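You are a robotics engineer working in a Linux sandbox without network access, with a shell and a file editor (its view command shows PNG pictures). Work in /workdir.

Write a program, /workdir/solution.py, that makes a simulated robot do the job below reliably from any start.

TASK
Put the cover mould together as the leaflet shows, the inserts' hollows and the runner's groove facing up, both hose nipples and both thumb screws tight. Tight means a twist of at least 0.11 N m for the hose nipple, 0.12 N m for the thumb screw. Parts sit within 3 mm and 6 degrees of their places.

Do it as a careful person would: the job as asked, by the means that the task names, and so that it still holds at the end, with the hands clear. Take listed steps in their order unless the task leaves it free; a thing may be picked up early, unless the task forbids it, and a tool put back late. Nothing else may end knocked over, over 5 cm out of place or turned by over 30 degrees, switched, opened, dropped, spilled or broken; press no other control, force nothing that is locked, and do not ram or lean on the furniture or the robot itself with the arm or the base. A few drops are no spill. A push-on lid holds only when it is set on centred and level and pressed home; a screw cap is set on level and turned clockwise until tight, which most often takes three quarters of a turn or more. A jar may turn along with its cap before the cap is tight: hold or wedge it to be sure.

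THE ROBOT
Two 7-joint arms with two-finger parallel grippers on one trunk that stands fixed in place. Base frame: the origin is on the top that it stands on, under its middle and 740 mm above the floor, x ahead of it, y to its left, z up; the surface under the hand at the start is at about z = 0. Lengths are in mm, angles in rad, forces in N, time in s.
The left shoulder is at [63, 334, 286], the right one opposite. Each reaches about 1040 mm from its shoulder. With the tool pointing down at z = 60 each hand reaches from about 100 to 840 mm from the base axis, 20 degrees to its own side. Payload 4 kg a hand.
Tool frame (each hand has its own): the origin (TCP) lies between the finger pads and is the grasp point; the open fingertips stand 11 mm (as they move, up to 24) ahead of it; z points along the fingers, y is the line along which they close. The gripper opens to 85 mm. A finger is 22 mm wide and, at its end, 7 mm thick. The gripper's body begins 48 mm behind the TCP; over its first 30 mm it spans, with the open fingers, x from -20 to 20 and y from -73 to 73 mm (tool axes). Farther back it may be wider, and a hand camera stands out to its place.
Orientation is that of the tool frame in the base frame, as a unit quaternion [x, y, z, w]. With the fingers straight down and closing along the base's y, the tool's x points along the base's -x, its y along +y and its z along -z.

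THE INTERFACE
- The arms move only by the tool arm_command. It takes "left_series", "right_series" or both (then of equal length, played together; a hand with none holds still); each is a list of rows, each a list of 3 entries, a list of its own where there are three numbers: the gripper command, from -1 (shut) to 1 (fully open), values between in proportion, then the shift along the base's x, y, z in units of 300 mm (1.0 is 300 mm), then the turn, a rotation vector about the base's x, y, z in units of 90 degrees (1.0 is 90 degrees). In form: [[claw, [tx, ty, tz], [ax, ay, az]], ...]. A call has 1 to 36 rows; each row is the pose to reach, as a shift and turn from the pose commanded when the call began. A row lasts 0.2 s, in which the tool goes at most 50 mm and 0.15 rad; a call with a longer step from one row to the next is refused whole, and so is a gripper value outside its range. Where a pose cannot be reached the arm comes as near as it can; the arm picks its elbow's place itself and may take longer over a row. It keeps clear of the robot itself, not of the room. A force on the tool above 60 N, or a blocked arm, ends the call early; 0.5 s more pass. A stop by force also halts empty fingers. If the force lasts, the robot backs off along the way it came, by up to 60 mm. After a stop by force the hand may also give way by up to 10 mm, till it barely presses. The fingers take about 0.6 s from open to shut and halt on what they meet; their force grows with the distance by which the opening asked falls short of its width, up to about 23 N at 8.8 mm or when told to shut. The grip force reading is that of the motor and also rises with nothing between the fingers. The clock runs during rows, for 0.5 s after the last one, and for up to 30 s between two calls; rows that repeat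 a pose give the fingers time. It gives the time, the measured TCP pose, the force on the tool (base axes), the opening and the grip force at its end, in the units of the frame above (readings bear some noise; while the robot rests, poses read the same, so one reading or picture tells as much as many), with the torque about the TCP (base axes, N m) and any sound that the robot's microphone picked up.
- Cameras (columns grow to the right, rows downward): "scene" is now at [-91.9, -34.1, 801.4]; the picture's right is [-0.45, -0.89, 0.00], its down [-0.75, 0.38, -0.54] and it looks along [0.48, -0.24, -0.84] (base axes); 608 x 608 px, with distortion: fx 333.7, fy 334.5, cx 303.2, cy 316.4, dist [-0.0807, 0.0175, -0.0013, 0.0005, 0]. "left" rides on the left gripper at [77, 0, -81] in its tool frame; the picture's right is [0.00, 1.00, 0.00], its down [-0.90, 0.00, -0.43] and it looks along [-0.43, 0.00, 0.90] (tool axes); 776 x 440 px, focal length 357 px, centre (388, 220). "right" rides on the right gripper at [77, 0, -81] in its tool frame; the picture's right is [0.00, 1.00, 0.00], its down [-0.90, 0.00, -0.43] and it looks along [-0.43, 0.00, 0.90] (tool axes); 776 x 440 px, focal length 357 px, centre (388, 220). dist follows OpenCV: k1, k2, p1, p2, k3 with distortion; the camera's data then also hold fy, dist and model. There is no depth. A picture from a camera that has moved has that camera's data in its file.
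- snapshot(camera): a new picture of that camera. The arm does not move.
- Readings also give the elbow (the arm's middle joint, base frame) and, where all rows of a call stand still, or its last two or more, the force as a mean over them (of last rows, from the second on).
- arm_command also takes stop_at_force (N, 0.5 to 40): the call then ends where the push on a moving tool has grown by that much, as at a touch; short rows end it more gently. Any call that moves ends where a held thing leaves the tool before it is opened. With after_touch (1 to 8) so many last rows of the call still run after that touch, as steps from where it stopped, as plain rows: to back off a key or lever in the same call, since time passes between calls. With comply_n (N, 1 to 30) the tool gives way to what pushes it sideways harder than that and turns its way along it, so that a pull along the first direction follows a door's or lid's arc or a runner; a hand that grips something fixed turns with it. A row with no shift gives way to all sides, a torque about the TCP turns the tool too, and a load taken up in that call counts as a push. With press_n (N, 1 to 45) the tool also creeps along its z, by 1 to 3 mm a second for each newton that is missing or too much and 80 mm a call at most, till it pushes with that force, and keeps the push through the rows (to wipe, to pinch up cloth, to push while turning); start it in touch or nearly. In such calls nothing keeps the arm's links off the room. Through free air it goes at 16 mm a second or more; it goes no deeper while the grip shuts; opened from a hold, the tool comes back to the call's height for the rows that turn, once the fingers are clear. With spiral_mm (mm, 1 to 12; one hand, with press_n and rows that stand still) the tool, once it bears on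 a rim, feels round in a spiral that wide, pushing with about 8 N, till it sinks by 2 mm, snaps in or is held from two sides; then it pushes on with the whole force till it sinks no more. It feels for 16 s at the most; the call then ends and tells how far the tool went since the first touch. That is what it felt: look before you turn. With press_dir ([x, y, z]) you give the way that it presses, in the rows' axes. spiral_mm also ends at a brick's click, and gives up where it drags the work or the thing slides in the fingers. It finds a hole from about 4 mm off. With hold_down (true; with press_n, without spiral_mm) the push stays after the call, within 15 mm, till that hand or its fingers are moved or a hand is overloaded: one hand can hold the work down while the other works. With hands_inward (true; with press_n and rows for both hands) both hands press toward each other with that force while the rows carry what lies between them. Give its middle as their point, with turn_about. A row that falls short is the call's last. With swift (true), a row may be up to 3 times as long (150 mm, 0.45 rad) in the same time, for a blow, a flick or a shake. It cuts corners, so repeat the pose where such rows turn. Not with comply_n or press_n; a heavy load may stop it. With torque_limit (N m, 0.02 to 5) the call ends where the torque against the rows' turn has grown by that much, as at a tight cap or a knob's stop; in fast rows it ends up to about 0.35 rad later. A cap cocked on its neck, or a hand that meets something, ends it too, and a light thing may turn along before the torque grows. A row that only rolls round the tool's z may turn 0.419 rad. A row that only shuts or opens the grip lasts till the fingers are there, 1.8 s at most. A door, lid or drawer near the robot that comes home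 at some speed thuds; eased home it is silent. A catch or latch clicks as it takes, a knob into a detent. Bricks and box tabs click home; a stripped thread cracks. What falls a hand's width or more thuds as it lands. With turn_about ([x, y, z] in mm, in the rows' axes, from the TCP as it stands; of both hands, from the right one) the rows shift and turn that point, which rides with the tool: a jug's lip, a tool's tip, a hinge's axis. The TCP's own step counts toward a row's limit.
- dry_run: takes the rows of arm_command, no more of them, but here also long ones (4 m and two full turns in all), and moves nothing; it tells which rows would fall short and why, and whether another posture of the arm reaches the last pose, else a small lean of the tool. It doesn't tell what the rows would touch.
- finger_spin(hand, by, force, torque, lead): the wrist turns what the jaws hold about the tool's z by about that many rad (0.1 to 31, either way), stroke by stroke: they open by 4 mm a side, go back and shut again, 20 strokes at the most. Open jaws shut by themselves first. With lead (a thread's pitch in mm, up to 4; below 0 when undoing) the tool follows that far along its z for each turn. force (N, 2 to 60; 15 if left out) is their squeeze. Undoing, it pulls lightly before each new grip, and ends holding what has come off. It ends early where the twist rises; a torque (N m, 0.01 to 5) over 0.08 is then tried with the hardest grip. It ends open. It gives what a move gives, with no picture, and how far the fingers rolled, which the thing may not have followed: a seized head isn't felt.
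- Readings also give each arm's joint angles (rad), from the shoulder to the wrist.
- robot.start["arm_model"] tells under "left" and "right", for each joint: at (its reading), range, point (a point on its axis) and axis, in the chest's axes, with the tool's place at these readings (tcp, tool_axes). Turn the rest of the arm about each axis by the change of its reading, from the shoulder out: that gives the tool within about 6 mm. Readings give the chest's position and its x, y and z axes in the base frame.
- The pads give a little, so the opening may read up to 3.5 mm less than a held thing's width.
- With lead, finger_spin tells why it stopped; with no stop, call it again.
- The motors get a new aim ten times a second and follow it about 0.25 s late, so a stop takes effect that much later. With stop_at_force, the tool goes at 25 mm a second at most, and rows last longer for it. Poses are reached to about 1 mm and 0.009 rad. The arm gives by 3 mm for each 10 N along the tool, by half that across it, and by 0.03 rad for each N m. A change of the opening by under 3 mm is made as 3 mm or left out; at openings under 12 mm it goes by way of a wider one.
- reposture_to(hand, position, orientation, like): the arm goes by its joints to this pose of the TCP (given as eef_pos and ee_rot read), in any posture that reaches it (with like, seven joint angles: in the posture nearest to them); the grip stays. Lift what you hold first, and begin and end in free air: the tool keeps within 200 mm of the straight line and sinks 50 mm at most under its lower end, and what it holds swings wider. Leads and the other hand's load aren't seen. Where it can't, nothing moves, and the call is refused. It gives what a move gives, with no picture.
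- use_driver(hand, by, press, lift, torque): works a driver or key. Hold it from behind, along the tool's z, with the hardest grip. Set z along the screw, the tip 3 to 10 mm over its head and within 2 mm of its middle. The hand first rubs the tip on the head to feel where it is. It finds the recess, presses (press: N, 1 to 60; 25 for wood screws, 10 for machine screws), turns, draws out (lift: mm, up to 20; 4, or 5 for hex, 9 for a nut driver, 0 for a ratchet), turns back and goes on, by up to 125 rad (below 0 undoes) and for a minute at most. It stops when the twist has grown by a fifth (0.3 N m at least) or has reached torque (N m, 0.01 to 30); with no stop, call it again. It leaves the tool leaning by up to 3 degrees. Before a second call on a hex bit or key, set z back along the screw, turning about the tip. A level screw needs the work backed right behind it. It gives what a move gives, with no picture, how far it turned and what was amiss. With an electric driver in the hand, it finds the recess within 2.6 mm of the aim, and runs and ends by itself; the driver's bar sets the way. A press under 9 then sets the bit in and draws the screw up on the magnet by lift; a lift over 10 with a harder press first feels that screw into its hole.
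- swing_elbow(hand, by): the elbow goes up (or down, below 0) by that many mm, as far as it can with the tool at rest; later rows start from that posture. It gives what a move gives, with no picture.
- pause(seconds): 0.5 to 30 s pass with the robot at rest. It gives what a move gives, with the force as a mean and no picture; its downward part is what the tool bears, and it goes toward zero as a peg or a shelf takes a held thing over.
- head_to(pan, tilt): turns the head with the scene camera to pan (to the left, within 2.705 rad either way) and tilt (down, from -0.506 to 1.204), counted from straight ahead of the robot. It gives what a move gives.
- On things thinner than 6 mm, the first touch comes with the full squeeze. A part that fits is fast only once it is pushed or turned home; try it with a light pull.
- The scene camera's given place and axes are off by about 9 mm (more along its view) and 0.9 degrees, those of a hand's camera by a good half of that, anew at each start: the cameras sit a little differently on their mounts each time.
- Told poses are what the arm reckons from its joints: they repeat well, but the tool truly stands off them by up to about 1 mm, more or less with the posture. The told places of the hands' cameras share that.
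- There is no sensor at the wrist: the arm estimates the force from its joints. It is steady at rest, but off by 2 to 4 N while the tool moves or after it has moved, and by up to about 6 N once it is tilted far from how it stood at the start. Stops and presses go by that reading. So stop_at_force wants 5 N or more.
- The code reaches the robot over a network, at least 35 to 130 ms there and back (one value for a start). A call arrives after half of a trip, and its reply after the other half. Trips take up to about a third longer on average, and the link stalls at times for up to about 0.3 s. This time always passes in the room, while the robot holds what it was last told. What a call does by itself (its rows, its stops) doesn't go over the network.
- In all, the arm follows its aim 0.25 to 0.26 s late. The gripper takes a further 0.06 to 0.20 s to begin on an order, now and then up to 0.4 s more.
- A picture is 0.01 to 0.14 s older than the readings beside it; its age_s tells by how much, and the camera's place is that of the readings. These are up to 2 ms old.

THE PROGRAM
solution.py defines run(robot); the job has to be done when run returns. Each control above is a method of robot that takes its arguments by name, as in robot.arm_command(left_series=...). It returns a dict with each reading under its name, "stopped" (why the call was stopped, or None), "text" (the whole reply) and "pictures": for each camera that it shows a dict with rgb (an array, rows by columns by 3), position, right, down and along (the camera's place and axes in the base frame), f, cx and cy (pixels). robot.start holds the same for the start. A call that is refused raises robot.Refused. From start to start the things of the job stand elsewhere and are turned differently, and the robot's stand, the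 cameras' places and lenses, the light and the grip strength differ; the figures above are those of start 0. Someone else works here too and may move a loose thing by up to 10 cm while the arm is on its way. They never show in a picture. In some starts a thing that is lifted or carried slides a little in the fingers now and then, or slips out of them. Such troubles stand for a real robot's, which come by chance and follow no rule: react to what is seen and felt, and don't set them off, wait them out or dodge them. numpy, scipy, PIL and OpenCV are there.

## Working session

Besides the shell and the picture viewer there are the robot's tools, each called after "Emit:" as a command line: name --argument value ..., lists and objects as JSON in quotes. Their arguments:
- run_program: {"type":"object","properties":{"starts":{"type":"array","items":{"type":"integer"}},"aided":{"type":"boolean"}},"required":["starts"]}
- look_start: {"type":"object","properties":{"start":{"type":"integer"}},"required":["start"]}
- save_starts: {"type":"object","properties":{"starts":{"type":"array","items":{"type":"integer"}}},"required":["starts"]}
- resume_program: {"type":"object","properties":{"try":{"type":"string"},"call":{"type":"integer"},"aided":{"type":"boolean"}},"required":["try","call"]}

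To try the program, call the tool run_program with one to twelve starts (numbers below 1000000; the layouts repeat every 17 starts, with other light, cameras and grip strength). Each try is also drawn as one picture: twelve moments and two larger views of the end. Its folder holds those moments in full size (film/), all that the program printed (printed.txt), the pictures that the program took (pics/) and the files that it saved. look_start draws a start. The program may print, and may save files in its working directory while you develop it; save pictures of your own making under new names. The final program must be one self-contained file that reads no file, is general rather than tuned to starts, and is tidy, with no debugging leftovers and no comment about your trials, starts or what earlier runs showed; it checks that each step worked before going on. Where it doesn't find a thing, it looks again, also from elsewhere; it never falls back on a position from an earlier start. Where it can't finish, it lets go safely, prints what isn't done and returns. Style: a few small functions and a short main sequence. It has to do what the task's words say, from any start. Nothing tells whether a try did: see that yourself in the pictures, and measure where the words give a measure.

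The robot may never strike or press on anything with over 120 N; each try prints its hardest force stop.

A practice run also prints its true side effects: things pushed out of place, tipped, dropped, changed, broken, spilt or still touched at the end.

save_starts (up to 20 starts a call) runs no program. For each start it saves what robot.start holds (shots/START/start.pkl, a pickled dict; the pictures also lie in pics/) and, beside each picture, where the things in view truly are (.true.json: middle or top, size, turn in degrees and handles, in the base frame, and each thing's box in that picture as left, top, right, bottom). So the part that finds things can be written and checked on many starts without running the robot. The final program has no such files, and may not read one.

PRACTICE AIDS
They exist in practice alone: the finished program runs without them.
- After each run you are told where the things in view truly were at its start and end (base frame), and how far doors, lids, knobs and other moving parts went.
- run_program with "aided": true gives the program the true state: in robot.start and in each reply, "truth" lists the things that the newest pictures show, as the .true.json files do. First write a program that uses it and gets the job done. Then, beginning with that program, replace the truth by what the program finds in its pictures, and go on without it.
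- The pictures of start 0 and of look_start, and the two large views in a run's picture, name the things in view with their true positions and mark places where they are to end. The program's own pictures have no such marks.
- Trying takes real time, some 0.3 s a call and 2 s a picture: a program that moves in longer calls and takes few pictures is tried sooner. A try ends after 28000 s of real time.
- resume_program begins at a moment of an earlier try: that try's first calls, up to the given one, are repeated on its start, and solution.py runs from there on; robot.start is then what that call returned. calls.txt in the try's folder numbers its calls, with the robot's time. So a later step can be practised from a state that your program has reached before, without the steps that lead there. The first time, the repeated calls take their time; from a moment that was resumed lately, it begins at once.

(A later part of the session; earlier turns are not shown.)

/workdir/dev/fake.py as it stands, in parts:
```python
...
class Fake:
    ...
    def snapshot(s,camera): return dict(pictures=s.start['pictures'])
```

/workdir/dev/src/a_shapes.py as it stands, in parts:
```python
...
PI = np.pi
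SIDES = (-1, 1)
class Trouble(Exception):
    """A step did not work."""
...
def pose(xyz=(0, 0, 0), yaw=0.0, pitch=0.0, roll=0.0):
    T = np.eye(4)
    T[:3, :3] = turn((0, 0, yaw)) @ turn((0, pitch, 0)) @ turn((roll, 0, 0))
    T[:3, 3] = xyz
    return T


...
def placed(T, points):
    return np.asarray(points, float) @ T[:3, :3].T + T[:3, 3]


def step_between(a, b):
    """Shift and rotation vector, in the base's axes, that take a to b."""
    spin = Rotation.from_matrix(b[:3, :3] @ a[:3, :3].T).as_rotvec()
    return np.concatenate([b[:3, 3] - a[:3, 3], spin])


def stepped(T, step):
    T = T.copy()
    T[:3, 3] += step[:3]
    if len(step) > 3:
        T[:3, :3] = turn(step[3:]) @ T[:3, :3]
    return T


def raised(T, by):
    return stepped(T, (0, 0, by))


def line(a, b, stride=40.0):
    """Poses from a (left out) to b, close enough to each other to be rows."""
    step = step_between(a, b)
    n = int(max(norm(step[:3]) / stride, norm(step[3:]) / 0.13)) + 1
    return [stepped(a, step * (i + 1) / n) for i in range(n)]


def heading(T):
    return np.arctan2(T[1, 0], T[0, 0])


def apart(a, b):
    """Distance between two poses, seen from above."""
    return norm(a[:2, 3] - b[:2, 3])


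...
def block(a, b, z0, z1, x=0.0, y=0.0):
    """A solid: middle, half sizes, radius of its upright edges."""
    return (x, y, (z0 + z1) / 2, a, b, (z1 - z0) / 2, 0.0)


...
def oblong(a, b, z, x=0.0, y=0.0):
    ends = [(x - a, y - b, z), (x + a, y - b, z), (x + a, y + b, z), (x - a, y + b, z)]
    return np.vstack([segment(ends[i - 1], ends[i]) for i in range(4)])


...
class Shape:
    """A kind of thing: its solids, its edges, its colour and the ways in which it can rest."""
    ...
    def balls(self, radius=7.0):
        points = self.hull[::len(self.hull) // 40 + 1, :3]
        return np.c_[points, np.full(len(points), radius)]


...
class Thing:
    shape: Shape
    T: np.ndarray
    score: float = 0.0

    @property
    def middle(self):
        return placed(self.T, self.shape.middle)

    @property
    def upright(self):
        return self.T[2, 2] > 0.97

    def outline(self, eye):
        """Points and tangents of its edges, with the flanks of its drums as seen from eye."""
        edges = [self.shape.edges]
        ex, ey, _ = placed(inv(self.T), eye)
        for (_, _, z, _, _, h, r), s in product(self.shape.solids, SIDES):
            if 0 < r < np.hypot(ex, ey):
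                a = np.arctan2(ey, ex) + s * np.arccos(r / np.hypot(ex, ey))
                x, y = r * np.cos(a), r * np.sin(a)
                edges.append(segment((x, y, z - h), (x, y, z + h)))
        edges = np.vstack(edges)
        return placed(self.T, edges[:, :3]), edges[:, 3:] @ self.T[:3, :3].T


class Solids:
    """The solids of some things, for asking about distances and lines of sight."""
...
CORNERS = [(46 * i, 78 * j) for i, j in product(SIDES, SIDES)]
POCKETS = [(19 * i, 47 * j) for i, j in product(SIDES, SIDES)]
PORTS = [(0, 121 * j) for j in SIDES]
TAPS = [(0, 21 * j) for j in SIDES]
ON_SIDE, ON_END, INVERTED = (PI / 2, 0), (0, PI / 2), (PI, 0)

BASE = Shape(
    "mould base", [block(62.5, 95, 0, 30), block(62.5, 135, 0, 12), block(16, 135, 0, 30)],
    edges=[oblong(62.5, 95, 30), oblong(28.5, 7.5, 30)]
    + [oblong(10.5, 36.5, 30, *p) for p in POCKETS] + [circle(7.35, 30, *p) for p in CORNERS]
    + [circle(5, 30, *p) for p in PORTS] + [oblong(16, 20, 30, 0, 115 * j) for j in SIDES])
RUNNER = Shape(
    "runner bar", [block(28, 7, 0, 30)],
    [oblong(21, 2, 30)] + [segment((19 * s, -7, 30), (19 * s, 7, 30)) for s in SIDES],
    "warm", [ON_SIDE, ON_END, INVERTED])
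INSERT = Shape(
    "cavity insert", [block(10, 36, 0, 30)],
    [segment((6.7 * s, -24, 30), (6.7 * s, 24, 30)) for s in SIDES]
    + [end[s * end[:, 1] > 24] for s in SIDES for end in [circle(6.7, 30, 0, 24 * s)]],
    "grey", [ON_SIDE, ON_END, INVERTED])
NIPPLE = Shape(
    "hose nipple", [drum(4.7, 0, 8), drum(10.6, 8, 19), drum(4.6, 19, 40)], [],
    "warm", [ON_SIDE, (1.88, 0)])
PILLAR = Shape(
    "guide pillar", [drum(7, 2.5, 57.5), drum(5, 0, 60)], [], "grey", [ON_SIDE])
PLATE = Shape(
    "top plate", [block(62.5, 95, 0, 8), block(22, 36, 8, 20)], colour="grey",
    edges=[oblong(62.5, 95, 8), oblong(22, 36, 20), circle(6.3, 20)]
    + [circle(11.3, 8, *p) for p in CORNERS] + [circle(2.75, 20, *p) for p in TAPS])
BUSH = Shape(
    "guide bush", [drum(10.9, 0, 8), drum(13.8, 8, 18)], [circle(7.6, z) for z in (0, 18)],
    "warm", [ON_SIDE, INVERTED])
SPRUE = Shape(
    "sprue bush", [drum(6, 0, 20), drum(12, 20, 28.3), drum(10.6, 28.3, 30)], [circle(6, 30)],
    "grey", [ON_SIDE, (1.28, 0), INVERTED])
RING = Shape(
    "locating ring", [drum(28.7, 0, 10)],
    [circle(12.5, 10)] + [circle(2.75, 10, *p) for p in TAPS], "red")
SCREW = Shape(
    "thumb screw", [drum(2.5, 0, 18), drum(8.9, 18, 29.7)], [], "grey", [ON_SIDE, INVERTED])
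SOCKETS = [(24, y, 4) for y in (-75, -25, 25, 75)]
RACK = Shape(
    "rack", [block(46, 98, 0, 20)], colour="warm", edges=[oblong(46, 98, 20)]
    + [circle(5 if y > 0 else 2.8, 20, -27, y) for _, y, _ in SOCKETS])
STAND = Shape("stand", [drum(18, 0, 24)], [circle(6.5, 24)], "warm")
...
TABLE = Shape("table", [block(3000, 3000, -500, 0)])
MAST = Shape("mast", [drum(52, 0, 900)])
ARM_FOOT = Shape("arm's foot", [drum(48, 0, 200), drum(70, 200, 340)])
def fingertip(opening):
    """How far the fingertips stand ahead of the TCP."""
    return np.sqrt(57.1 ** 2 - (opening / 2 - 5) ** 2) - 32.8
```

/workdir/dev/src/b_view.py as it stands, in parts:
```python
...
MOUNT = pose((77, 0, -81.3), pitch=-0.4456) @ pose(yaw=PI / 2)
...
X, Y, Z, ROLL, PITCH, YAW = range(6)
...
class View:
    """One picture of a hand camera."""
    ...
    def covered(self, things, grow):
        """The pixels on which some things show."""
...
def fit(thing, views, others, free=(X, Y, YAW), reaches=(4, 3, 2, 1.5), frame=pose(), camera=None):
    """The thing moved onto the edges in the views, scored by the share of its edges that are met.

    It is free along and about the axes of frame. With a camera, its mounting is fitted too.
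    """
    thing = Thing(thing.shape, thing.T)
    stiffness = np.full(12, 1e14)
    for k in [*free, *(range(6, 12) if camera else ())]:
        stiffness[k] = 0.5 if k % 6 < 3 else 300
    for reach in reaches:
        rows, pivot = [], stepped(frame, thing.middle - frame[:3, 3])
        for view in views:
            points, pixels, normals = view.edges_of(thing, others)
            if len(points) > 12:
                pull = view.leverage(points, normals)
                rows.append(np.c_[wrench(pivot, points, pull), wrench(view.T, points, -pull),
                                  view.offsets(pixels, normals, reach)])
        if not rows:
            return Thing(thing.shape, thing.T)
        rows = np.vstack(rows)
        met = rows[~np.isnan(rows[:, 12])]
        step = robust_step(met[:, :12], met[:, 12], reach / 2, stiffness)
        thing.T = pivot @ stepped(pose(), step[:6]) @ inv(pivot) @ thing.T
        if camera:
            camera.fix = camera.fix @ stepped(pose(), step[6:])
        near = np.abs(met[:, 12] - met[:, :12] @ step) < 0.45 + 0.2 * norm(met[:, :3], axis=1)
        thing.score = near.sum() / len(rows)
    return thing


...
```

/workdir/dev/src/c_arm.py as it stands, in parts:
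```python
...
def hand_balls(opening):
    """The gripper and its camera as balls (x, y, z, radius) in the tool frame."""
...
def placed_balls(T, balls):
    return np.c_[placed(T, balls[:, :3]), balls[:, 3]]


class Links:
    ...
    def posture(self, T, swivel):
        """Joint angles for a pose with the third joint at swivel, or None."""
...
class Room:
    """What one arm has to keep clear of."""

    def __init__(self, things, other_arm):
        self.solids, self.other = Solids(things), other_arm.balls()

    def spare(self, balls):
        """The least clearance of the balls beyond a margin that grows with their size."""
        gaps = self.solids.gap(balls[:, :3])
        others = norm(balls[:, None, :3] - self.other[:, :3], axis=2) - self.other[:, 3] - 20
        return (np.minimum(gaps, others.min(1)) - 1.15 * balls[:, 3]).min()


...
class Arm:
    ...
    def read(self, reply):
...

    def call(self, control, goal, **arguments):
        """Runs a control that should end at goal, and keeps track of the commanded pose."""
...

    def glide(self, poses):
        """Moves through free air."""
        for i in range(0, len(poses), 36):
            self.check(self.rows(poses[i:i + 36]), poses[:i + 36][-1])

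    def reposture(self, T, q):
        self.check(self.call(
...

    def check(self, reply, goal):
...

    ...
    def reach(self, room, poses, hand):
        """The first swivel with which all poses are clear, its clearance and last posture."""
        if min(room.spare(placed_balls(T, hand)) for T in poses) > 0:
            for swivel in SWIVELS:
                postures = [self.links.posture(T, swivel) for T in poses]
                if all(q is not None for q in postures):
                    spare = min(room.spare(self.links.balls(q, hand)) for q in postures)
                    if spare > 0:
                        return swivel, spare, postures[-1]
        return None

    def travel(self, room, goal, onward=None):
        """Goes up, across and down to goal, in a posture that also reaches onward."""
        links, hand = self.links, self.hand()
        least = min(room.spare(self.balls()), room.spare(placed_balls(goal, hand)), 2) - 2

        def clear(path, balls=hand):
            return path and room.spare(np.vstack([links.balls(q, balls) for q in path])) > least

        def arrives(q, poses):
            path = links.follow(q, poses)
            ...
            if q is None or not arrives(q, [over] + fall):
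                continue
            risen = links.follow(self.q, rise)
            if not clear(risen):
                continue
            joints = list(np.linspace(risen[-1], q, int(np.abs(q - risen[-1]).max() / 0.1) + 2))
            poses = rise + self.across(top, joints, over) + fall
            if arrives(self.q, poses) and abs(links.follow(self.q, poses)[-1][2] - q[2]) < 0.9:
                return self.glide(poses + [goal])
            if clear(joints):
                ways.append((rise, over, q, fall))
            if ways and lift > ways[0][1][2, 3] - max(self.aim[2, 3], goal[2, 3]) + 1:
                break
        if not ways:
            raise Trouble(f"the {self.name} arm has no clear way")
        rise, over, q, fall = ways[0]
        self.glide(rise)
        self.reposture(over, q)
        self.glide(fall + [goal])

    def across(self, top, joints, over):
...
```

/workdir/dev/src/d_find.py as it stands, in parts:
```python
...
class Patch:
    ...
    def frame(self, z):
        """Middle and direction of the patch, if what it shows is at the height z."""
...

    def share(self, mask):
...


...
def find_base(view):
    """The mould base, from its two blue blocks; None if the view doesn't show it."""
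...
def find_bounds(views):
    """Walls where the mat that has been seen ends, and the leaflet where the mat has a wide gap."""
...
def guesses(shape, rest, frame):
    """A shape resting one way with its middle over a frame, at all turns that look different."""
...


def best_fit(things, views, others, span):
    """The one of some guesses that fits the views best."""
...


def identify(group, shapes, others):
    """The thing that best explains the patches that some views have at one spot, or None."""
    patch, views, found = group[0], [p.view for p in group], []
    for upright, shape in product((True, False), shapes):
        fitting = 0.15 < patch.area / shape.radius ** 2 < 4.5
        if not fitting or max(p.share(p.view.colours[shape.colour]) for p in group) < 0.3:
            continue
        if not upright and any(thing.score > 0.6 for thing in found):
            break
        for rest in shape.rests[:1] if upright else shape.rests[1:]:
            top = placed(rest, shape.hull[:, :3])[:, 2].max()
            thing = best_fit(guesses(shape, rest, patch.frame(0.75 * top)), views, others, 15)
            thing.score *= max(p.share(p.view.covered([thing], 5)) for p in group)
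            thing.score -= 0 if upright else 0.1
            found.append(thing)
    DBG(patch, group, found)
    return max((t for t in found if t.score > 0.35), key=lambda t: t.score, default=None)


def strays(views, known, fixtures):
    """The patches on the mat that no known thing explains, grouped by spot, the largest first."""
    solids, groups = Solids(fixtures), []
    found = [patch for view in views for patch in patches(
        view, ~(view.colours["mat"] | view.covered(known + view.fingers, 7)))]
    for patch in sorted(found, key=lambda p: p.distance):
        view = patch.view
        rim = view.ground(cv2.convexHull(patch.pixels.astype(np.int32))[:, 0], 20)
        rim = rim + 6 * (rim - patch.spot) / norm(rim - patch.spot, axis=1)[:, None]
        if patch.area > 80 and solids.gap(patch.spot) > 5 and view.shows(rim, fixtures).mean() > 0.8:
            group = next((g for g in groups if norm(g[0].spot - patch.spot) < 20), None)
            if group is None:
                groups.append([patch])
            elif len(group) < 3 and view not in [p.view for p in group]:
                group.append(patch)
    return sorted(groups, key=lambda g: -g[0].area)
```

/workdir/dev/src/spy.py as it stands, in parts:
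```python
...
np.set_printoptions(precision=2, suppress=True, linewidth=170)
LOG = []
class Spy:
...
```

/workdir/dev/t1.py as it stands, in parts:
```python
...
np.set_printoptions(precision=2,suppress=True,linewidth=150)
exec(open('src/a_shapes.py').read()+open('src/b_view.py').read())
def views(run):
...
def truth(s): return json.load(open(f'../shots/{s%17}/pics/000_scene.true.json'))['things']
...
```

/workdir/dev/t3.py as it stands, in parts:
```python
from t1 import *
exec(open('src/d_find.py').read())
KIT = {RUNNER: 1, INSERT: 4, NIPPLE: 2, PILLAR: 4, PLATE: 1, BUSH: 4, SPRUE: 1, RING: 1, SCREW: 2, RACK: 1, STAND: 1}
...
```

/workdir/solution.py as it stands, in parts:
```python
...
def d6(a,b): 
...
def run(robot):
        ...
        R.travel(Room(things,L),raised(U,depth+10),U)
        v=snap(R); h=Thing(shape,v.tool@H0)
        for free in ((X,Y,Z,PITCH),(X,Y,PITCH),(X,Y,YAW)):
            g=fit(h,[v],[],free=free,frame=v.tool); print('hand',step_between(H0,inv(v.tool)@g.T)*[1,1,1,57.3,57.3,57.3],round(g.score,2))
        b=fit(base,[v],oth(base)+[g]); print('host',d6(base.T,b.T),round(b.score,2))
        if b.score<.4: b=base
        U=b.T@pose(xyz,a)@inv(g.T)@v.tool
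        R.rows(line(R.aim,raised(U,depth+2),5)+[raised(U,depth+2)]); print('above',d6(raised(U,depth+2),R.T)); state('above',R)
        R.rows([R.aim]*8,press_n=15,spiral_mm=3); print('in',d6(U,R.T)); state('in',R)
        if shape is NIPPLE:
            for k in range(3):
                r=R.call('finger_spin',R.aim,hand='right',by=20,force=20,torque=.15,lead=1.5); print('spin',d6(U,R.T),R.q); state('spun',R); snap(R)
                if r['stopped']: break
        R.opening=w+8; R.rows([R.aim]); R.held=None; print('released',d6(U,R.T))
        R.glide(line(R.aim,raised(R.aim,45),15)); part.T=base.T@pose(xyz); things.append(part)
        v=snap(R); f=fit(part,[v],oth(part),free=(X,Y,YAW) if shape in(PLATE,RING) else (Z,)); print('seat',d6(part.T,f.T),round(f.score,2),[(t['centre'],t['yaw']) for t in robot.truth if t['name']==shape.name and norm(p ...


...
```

```bash
cd /workdir/dev; python3 - <<'E'
from t1 import *
for s in range(17): print(s,[(t['name'],t['tilt'],t['centre'][2]) for t in truth(s) if t['tilt'] or t['centre'][2] not in (15,34,10,9,5,20)])
s=open('src/a_shapes.py').read()
a=s.index('SOCKETS ='); b=s.index('STAND =')
s=s[:a]+'''RACK = Shape("rack", [block(46, 98, 0, 20)], colour="warm", edges=[oblong(46, 98, 20)])
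'''+s[b:]
s=s.replace('''ON_SIDE, ON_END, INVERTED =''','''SOCKETS = list(product((-25.5, 25.5), (-75, -25, 25, 75), [4]))
ON_SIDE, ON_END, INVERTED =''')
s=s.replace('''    score: float = 0.0
''','''    score: float = 0.0
    evidence: float = 0.0
''')
open('src/a_shapes.py','w').write(s)
s=open('src/b_view.py').read()
s=s.replace('''        thing.score = near.sum() / len(rows)
''','''        thing.score, thing.evidence = near.sum() / len(rows), near.sum() - 0.15 * len(rows)
''')
open('src/b_view.py','w').write(s)
s=open('src/c_arm.py').read()
s=s.replace('''    def __init__(self, things, other_arm):
        self.solids, self.other = Solids(things), other_arm.balls()''','''    def __init__(self, things, other_arm):
        self.solids, self.other = Solids(things), other_arm''')
s=s.replace('''    def glide(self''','''    def grip(self, opening):
        self.opening = min(opening, 85.0)
        self.rows([self.aim])

    def view(self):
        picture = self.robot.snapshot(camera=self.name)["pictures"][self.name]
        return View(picture, self.T[:3, 3], self.width, self.camera)

    def glide(self''')
open('src/c_arm.py','w').write(s)
s=open('src/d_find.py').read()
a=s.index('def identify'); b=s.index('def strays')
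s=s[:a]+'''def explain(group, shape, rests, others):
    """How a shape best accounts for the patches that some views have at one spot."""
    views, found = [patch.view for patch in group], []
    for rest in rests:
        top = placed(rest, shape.hull[:, :3])[:, 2].max()
        thing = best_fit(guesses(shape, rest, group[0].frame(0.75 * top)), views, others, 15)
        cover = max(patch.share(patch.view.covered([thing], 5)) for patch in group)
        thing.score *= cover
        thing.evidence *= cover * (1.3 if thing.upright else 1)
        found.append(thing)
    return max(found, key=lambda thing: thing.evidence)


def identify(group, shapes, others):
    """The thing that a group of patches shows, or None."""
    shapes = [shape for shape in shapes if 0.15 < group[0].area / shape.radius ** 2 < 4.5
              and max(patch.share(patch.view.colours[shape.colour]) for patch in group) > 0.3]
    found = [explain(group, shape, shape.rests[:1], others) for shape in shapes]
    if all(thing.score < 0.6 for thing in found):
        found = [explain(group, shape, shape.rests, others) for shape in shapes]
    DBG(group, found)  #D
    return max((t for t in found if t.score > 0.33), key=lambda t: t.score, default=None)


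'''+s[b:]
open('src/d_find.py','w').write(s)
E
cat > src/e_bench.py <<'E'


KIT = {PLATE: 1, RACK: 1, STAND: 1, RUNNER: 1, INSERT: 4, NIPPLE: 2, PILLAR: 4, BUSH: 4,
       SPRUE: 1, RING: 1, SCREW: 2}
ROUND = [(0, 0), (170, 0), (190, -260), (10, -260), (-170, -260), (-170, 0), (-170, 260),
         (10, 260), (190, 260)]
STRAIGHT_DOWN = 0.44


class Bench:
    """The things on the bench as far as they have been seen, and the arms that work there."""

    def __init__(self, robot):
        self.arms = [Arm(robot, "right"), Arm(robot, "left")]
        self.active = None
        self.body = [Thing(TABLE, pose()), Thing(MAST, pose())]
        self.body += [Thing(ARM_FOOT, pose((*arm.links.shoulder[:2], 0))) for arm in self.arms]
        self.bounds, self.mould, self.loose, self.overviews = [], [], [], []

    @property
    def base(self):
        return self.mould[0]

    def known(self, *without):
        return [thing for thing in self.mould + self.loose if thing not in without]

    def missing(self):
        have = [thing.shape for thing in self.known() + [a.held for a in self.arms if a.held]]
        return [shape for shape in KIT if have.count(shape) < KIT[shape]]

    def other(self, arm):
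        return self.arms[arm is self.arms[0]]

    def room(self, arm, *without):
        """What an arm has to keep clear of once the other one is parked."""
        other = self.other(arm)
        q = self.berths(other)[0][1] if other is self.active else other.q
        things = self.body + self.bounds + self.known(*without)
        return Room(things, other.links.balls(q, other.hand()))

    def berths(self, arm):
        """Poses and postures in which an arm is out of the way, the best first."""
        room = Room(self.body + self.bounds, self.other(arm).balls())
        shoulder, found = pose((*arm.links.shoulder[:2], 0)), []
        for bearing in np.sign(shoulder[1, 3]) * np.arange(1.4, -0.5, -0.2):
            T = shoulder @ pose(yaw=bearing) @ pose((270, 0, 340), pitch=PI)
            way = arm.reach(room, [T], hand_balls(85) + (0, 0, 0, 15))
            if way:
                found.append((T, way[1]))
        return found + [(arm.aim, arm.q)]

    def use(self, arm):
        """Parks the other arm, if it has been at work."""
        other = self.other(arm)
        if self.active is other:
            for T, _ in self.berths(other):
                if other.travel(self.room(other), T):
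                    break
        self.active = arm

    def look(self, target, distance, arms=None, yaw=None, pitch=STRAIGHT_DOWN):
        """A list of one view of a point, from as near the wanted side as can be; else empty."""
        fixtures, options = Solids(self.body + self.bounds), []
        for arm, a, b in product(arms or self.arms, np.arange(-8, 8) * PI / 8, np.arange(-2, 4) * 0.22):
            T = pose(yaw=a, pitch=PI + b)
            T = stepped(T, target - placed(T @ MOUNT, (0, -0.1 * distance, distance)))
            q = arm.links.posture(T, 0)
            if q is not None and fixtures.gap(np.linspace(target, (T @ MOUNT)[:3, 3], 9)[2:]).min() > 0:
                effort = 0.15 * np.abs(q - arm.q).max() if yaw is None else 1 - np.cos(a - yaw)
                options.append((abs(b - pitch) + effort + (arm is not self.active), arm, T))
        for _, arm, T in sorted(options, key=lambda option: option[0]):
            if arm.reach(self.room(arm), [T], arm.hand() + (0, 0, 0, 10)):
                self.use(arm)
                if arm.travel(self.room(arm), T):
                    return [arm.view()]
        return []

    def overview(self, target, distance, **options):
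        """A look from high up, which also shows where the walls and the leaflet are."""
        views = self.look(np.array(target), distance, **options)
        self.overviews += views
        self.bounds = find_bounds(self.overviews)
        return views

    def find_mould(self):
        right, left = self.arms
        for arm, x, y, yaw in [(left, 300, 300, 0), (right, 300, -250, 0), (right, 300, -30, 1),
                               (right, 300, -500, -1), (right, 450, -250, 2), (left, 450, 150, -2)]:
            for view in self.overview((x, y, 0), 520, arms=[arm], yaw=yaw):
                base = find_base(view)
                if base:
                    return self.mould.append(base)
        raise Trouble("the mould base is nowhere to be seen")

    def calibrate(self, arm):
        """Learns how an arm's camera sits on its mount, from views of the mould base."""
        views = []
        for x, y, distance, yaw, pitch in [(0, 0, 330, 0, STRAIGHT_DOWN), (0, 80, 240, 1.6, 0.22),
                                           (0, -80, 190, -1.6, 0), (50, 0, 170, -0.3, 0),
                                           (0, -60, 170, 1.9, 0)]:
            target = placed(self.base.T, (x, y, 30))
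            views += self.look(target, distance, [arm], yaw, pitch)
            base = fit(self.base, views, self.known(self.base), camera=arm.camera,
                       reaches=(14, 10, 8, 6, 4, 3, 2, 2, 1.5))
            self.base.T = base.T
            print('calib', base.T[:3, 3], round(heading(base.T), 4), round(base.score, 2), d6(pose(), arm.camera.fix))  #D
        arm.camera.calibrated = base.score > 0.5
        if not arm.camera.calibrated:
            arm.camera.fix = np.eye(4)
            raise Trouble(f"the {arm.name} camera's views of the mould base don't agree")

    def survey(self, yaw=None):
        """Looks all round the mould base and notes what lies there."""
        views = []
        for spot in ROUND:
            views += self.overview(placed(self.base.T, (*spot, 10)), 330, yaw=yaw)
        self.loose = []
        self.notice(views)

    def notice(self, views):
        """Notes the things that the views show and that aren't known yet."""
        for shapes in ([PLATE, RACK], list(KIT)[2:]):
            for group in strays(views, self.known(), self.body + self.bounds):
                if group[0].share(group[0].view.covered(self.known(), 7)) < 0.5:
                    self.add(identify(group, shapes, self.known()))
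            for rack, socket in product([t for t in self.loose if t.shape is RACK], SOCKETS):
                pillar = Thing(PILLAR, rack.T @ pose(socket))
                if RACK in shapes and all(apart(t.T, pillar.T) > 10 for t in self.known(rack)):
                    pillar = best_fit([pillar], views, self.known(), 4)
                    self.add(pillar if pillar.score > 0.45 else None)

    def add(self, thing):
        """Notes a thing; of more than the kit has of its kind, the least likely is dropped."""
        if thing:
            self.loose.append(thing)
            if sum(t.shape is thing.shape for t in self.known()) > KIT[thing.shape]:
                alike = [t for t in self.loose if t.shape is thing.shape]
                self.loose.remove(min(alike, key=lambda t: t.score))
E
cat > src/f_plan.py <<'E'


# ---------------------------------------------------------------- planning

# The heights between which the fingers may hold each part so that it can still go home.
HOLDS = {RUNNER: (18, 30), INSERT: (18, 30), NIPPLE: (8, 19), PILLAR: (36, 57), PLATE: (8, 20),
         BUSH: (8, 18), SPRUE: (20, 29), RING: (0, 10), SCREW: (18, 30)}
HOVER = 48


@dataclass(eq=False)
class Grip:
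    cost: float
    width: float
    T: np.ndarray  # the tool in the part's frame
    short: float  # how far the fingers keep the part from going home


@dataclass(eq=False)
class Move:
    arm: Arm
    part: Thing
    grip: Grip
    opening: float
    take: np.ndarray  # the turn about its own axis at which the part is taken
    goal: np.ndarray  # the part's pose at the end


def symmetries(shape):
    return [pose(yaw=a) for a in np.arange(0, 2 * PI, PI / 12 if shape.round else PI)]


def grips(shape):
    """The ways to hold a part, the simplest first. The hand leans about its closing line only."""
    low, high = HOLDS[shape]
    _, _, _, a, b, _, r = max((s for s in shape.solids if abs(s[2] - low - 3) < s[5]), key=lambda s: s[3])
    sides = [0] if shape.round else np.arange(0, PI, PI / 8 if r else PI / 2)
    leans = [(lean, 6 * (lean > 0.2), 0) for lean in (0, 0.1, 0.2, 0.3, 0.45, 0.6)]
    leans += product((0.8, 1.0), (6, 3, 0, -3), (0, 3, 6))
    found = []
    for side, (lean, shift, short), s, flip in product(sides, leans, SIDES, (0, 1)):
        z = low + 1.2 + (11 - shift) * np.sin(lean) - short
        if high - z > 4.4 and (lean or s > 0):
            width = 2 * (a if side else b)
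            middle = pose((0, 0, (low + high) / 2))
            T = middle @ pose(roll=PI * flip) @ inv(middle) @ pose((0, 0, z), side, PI + s * lean)
            cost = lean + short / 20 - (high - z) / 100 + width / 500 + flip
            found.append(Grip(cost, width, T @ pose((s * shift, 0, -fingertip(width))), short))
    return sorted(found, key=lambda grip: grip.cost)


def ways_to(arm, room, T, shape, grip, opening):
    """The turns of a part at T with which an arm can grip it: (cost, turn, posture)."""
    found, hand = [], hand_balls(opening)
    for twist in symmetries(shape):
        tool = T @ twist @ grip.T
        corners = placed(tool, [(11 * s, 0, fingertip(grip.width)) for s in SIDES])
        if tool[2, 2] < -0.5 and abs(tool[2, 1]) < 0.2 and corners[:, 2].min() > 0.7:
            way = arm.reach(room, [raised(tool, HOVER), tool], hand)
            if way:
                near = max(0, 15 - room.spare(placed_balls(tool, hand[hand[:, 3] > 10])))
                found.append((0.1 * near + abs(way[1][2]) + 0.1 * way[1][6] ** 2, twist, way[1]))
    return found


def plan(bench, parts, goal):
    """The simplest move that takes one of some like parts to goal, or None."""
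    shape, best, least = parts[0].shape, None, np.inf
    rooms = {(arm, part): bench.room(arm, part) for arm in bench.arms for part in parts}
    for grip, ((arm, part), room) in product(grips(shape), rooms.items()):
        fixed = 10 * grip.cost + 3.5 * (arm is not bench.active)
        if fixed >= least:
            continue
        for gap in (14, 7):
            opening = min(grip.width + gap, 85)
            takes = ways_to(arm, room, part.T, shape, grip, opening)
            if takes:
                break
        puts = takes and ways_to(arm, room, raised(goal, grip.short), shape, grip, grip.width + 8)
        for (a, take, p), (b, put, q) in product(takes, puts):
            eye = goal @ put @ grip.T @ MOUNT
            cost = (fixed + a + b + (gap < 10) + apart(eye, bench.base.T) / 80
                    + 0.15 * (np.abs(p - q).max() + np.abs(p - arm.q).max()))
            if cost < least:
                best, least = Move(arm, part, grip, opening, take, goal @ put), cost
    return best
E
cat > src/g_work.py <<'E'


# ---------------------------------------------------------------- handling

@dataclass(eq=False)
class Seat:
    shape: Shape
    host: Shape  # what its place is measured from
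    spot: np.ndarray  # the part's pose in the host's frame
    depth: float  # how far above its place the part meets the first rim
    twist: float = 0.0  # N m with which it is tightened


SEATS = (
    [Seat(RUNNER, BASE, pose((0, 0, 12)), 18)]
    + [Seat(INSERT, BASE, pose((*p, 12)), 18) for p in POCKETS]
    + [Seat(NIPPLE, BASE, pose((*p, 22)), 8, 0.16) for p in PORTS]
    + [Seat(PILLAR, BASE, pose((*p, 12)), 18) for p in CORNERS]
    + [Seat(PLATE, BASE, pose((0, 0, 42)), 30)]
    + [Seat(BUSH, BASE, pose((*p, 42)), 30) for p in CORNERS]
    + [Seat(SPRUE, PLATE, pose(), 20), Seat(RING, PLATE, pose((0, 0, 20)), 10)]
    + [Seat(SCREW, RING, pose((*p, -8)), 18, 0.17) for p in TAPS])


def host_of(bench, seat):
    return next(thing for thing in bench.mould if thing.shape is seat.host)


def take(bench, move):
    """Picks a part up, after a last look at it."""
    arm, part, grip = move.arm, move.part, move.grip
    arm.opening = move.opening
    tool = part.T @ move.take @ grip.T
    if not arm.travel(bench.room(arm), raised(tool, HOVER), tool):
        raise Trouble(f"the {arm.name} arm has no clear way to the {part.shape.name}")
    view = arm.view()
    seen = best_fit([part], [view], bench.known(part), 8)
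    print('  pre', d6(part.T, seen.T), round(seen.score, 2))  #D
    if seen.score < 0.35:
        bench.loose.remove(part)
        bench.notice(bench.look(part.middle, 300))
        raise Trouble(f"the {part.shape.name} is no longer where it was")
    part.T = seen.T @ move.take
    tool = part.T @ grip.T
    arm.check(arm.rows(line(arm.aim, tool, 10) + [tool], stop_at_force=8), tool)
    arm.grip(0)
    if abs(arm.width - grip.width) > 3:
        raise Trouble(f"the grip on the {part.shape.name} reads {arm.width:.0f} mm")
    held = inv(grip.T)
    held[[0, 2], 3] = (inv(arm.T) @ part.T)[[0, 2], 3]
    arm.held = Thing(part.shape, held)
    bench.loose.remove(part)
    inhand(arm, arm.view(), bench.known())  #D
    arm.glide(line(arm.aim, raised(arm.aim, HOVER), 20))


def aim_at(bench, arm, seat, twist):
    """The tool's pose with the held part home, from one picture of both the part and its host."""
    view, host = arm.view(), host_of(bench, seat)
    inhand(arm, view, [])  #D
    part = fit(Thing(seat.shape, view.tool @ arm.held.T), [view], [], frame=view.tool)
    seen = fit(host, [view], bench.known(host) + [part])
    print('  host', d6(host.T, seen.T), round(seen.score, 2), round(seen.evidence))  #D
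    T = seen.T if seen.score > 0.4 else host.T
    return T @ twist @ inv(part.T) @ view.tool


def push_home(arm, home):
    for options in ({}, {"spiral_mm": 2.5}, {"spiral_mm": 2.5}):
        gap = arm.T[2, 3] - home[2, 3]
        rows = [arm.aim] * int(5 + gap / 3)
        arm.rows(rows, press_n=15 if options else 8, press_dir=[0, 0, -1], **options)
        print('  pressed', options, step_between(home, arm.T) * [1, 1, 1, 57, 57, 57], arm.force, arm.width)  #D
        if arm.T[2, 3] - home[2, 3] < 1:
            return True
    return False


def put(bench, move, seat):
    arm, host = move.arm, host_of(bench, seat)
    twist = inv(host.T) @ move.goal
    home = move.goal @ inv(arm.held.T)
    if not arm.travel(bench.room(arm), raised(home, seat.depth + 9), home):
        raise Trouble("no clear way")
    if abs(arm.width - move.grip.width) > 3:
        arm.held = None
        raise Trouble(f"the {seat.shape.name} slipped out")
    for attempt in range(2):
        home = aim_at(bench, arm, seat, twist)
        above = raised(home, seat.depth + 2)
        arm.glide(line(arm.aim, above, 5) + [above])
        print('  above', step_between(above, arm.T) * [1, 1, 1, 57, 57, 57])  #D
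        if push_home(arm, raised(home, 7 if seat.twist else 0)):
            break
        arm.glide(line(arm.aim, raised(home, seat.depth + 9), 5))
    if seat.twist:
        for k in range(3):
            reply = arm.call("finger_spin", arm.aim, hand=arm.name, by=31, force=20, torque=seat.twist, lead=1.5)
            print('  spun', step_between(home, arm.T) * [1, 1, 1, 57, 57, 57], arm.force, arm.torque, arm.width)  #D
            arm.view(); print(TRUE(seat.shape, move.goal))
            if reply["stopped"]:
                break
    arm.grip(move.grip.width + 8)
    arm.held = None
    arm.glide(line(arm.aim, raised(arm.aim, HOVER), 20))
    part = Thing(seat.shape, move.goal)
    seen = fit(part, [arm.view()], bench.known())
    print('  seat', d6(part.T, seen.T), round(seen.score, 2), TRUE(seat.shape, move.goal))  #D
    bench.mould.append(seen if seat.shape in (PLATE, RING) else part)


def fill(bench, seat):
    for attempt in range(4):
        try:
            if not any(t.shape is seat.shape for t in bench.loose):
                bench.survey()
            parts = [t for t in bench.loose if t.shape is seat.shape]
            move = parts and plan(bench, parts, host_of(bench, seat).T @ seat.spot)
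            if not move:
                raise Trouble("no plan")
            print('==', seat.shape.name, move.arm.name, move.part.middle, 'lean %.2f' % np.arccos(-move.grip.T[2, 2]), 'w', move.grip.width, '#', SPY.n)  #D
            bench.use(move.arm)
            if not move.arm.camera.calibrated:
                bench.calibrate(move.arm)
            take(bench, move)
            return put(bench, move, seat)
        except Trouble as trouble:
            print("TROUBLE", trouble)
            arm = bench.active
            arm.grip(arm.width + 10)
            arm.held = None
            arm.glide(line(arm.aim, raised(arm.aim, HOVER), 20))


def run(robot):
    bench = Bench(robot)
    bench.find_mould()
    bench.calibrate(bench.arms[0])
    bench.survey()
    print('missing', [s.name for s in bench.missing()], [w.T[:2, 3] - bench.base.T[:2, 3] for w in bench.bounds])  #D
    for seat in SEATS:
        fill(bench, seat)
E
python3 - <<'E'
s=open('/workdir/dev/src/c_arm.py').read()
s=s.replace('''"""The first swivel with which all poses are clear, its clearance and last posture."""''','''"""The clearance and the last posture with which the arm passes all poses, or None."""''')
s=s.replace("return swivel, spare, postures[-1]","return spare, postures[-1]")
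s=s.replace('''in a posture that also reaches onward."""''','''in a posture that also reaches onward, if it can."""''')
s=s.replace('''                return self.glide(poses + [goal])
''','''                self.glide(poses + [goal])
                return True
''')
s=s.replace('''        if not ways:
            raise Trouble(f"the {self.name} arm has no clear way")
        rise, over, q, fall = ways[0]
        self.glide(rise)
        self.reposture(over, q)
        self.glide(fall + [goal])
''','''        for rise, over, q, fall in ways[:1]:
            self.glide(rise)
            self.reposture(over, q)
            self.glide(fall + [goal])
        return bool(ways)
''')
open('/workdir/dev/src/c_arm.py','w').write(s)
s=open('/workdir/dev/src/spy.py').read()
s=s.replace("LOG = []",'''def d6(a, b): return step_between(pose(), inv(a) @ b) * [1, 1, 1, 57.3, 57.3, 57.3]
def DBG(g, f):
    f = sorted(f, key=lambda t: -t.score)
    if f and (.25 < f[0].score < .5 or f[0].score > .3 and not f[0].upright): print('   ?', g[0].spot[:2].round(), int(g[0].area), len(g), [(t.shape.name + ('' if t.upright else '*'), round(float(t.score), 2)) for t in f[:3]])
def TRUE(shape, T): return [(t['centre'], t['yaw'], t['tilt']) for t in SPY.truth or [] if t['name'] == shape.name and norm(T[:2, 3] - t['centre'][:2]) < 18]
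def inhand(arm, view, others):
    h = Thing(arm.held.shape, view.tool @ arm.held.T); out = []
    for free in ((X, Y, YAW), (X, Y, Z, PITCH)):
        g = fit(h, [view], others, free=free, frame=view.tool); d = step_between(arm.held.T @ pose(h.shape.middle), inv(view.tool) @ g.T @ pose(h.shape.middle)) * [1, 1, 1, 57.3, 57.3, 57.3]; out += [d[list(free)], round(g.score, 2)]
    print('  hand', *out, 'w', arm.width, [(placed(inv(view.tool), c) - placed(arm.held.T, h.shape.middle), t) for c, y, t in TRUE(h.shape, h.T)])''')
open('/workdir/dev/src/spy.py','w').write(s)
E
cat > build.sh <<'E'
cd /workdir/dev/src
cat a_shapes.py b_view.py c_arm.py d_find.py e_bench.py f_plan.py g_work.py > ../all.py
if [ "$1" = final ]; then grep -v '#D$' ../all.py > /workdir/solution.py; else cat ../all.py $1 spy.py > /workdir/solution.py; fi
python3 -c "exec(open('/workdir/solution.py').read())"
E
sh build.sh
```

```text
0 []
1 []
2 []
3 []
4 []
5 []
6 []
7 []
8 []
9 []
10 []
11 []
12 [('sprue bush', 2, 15.0)]
13 []
14 []
15 []
16 []
```

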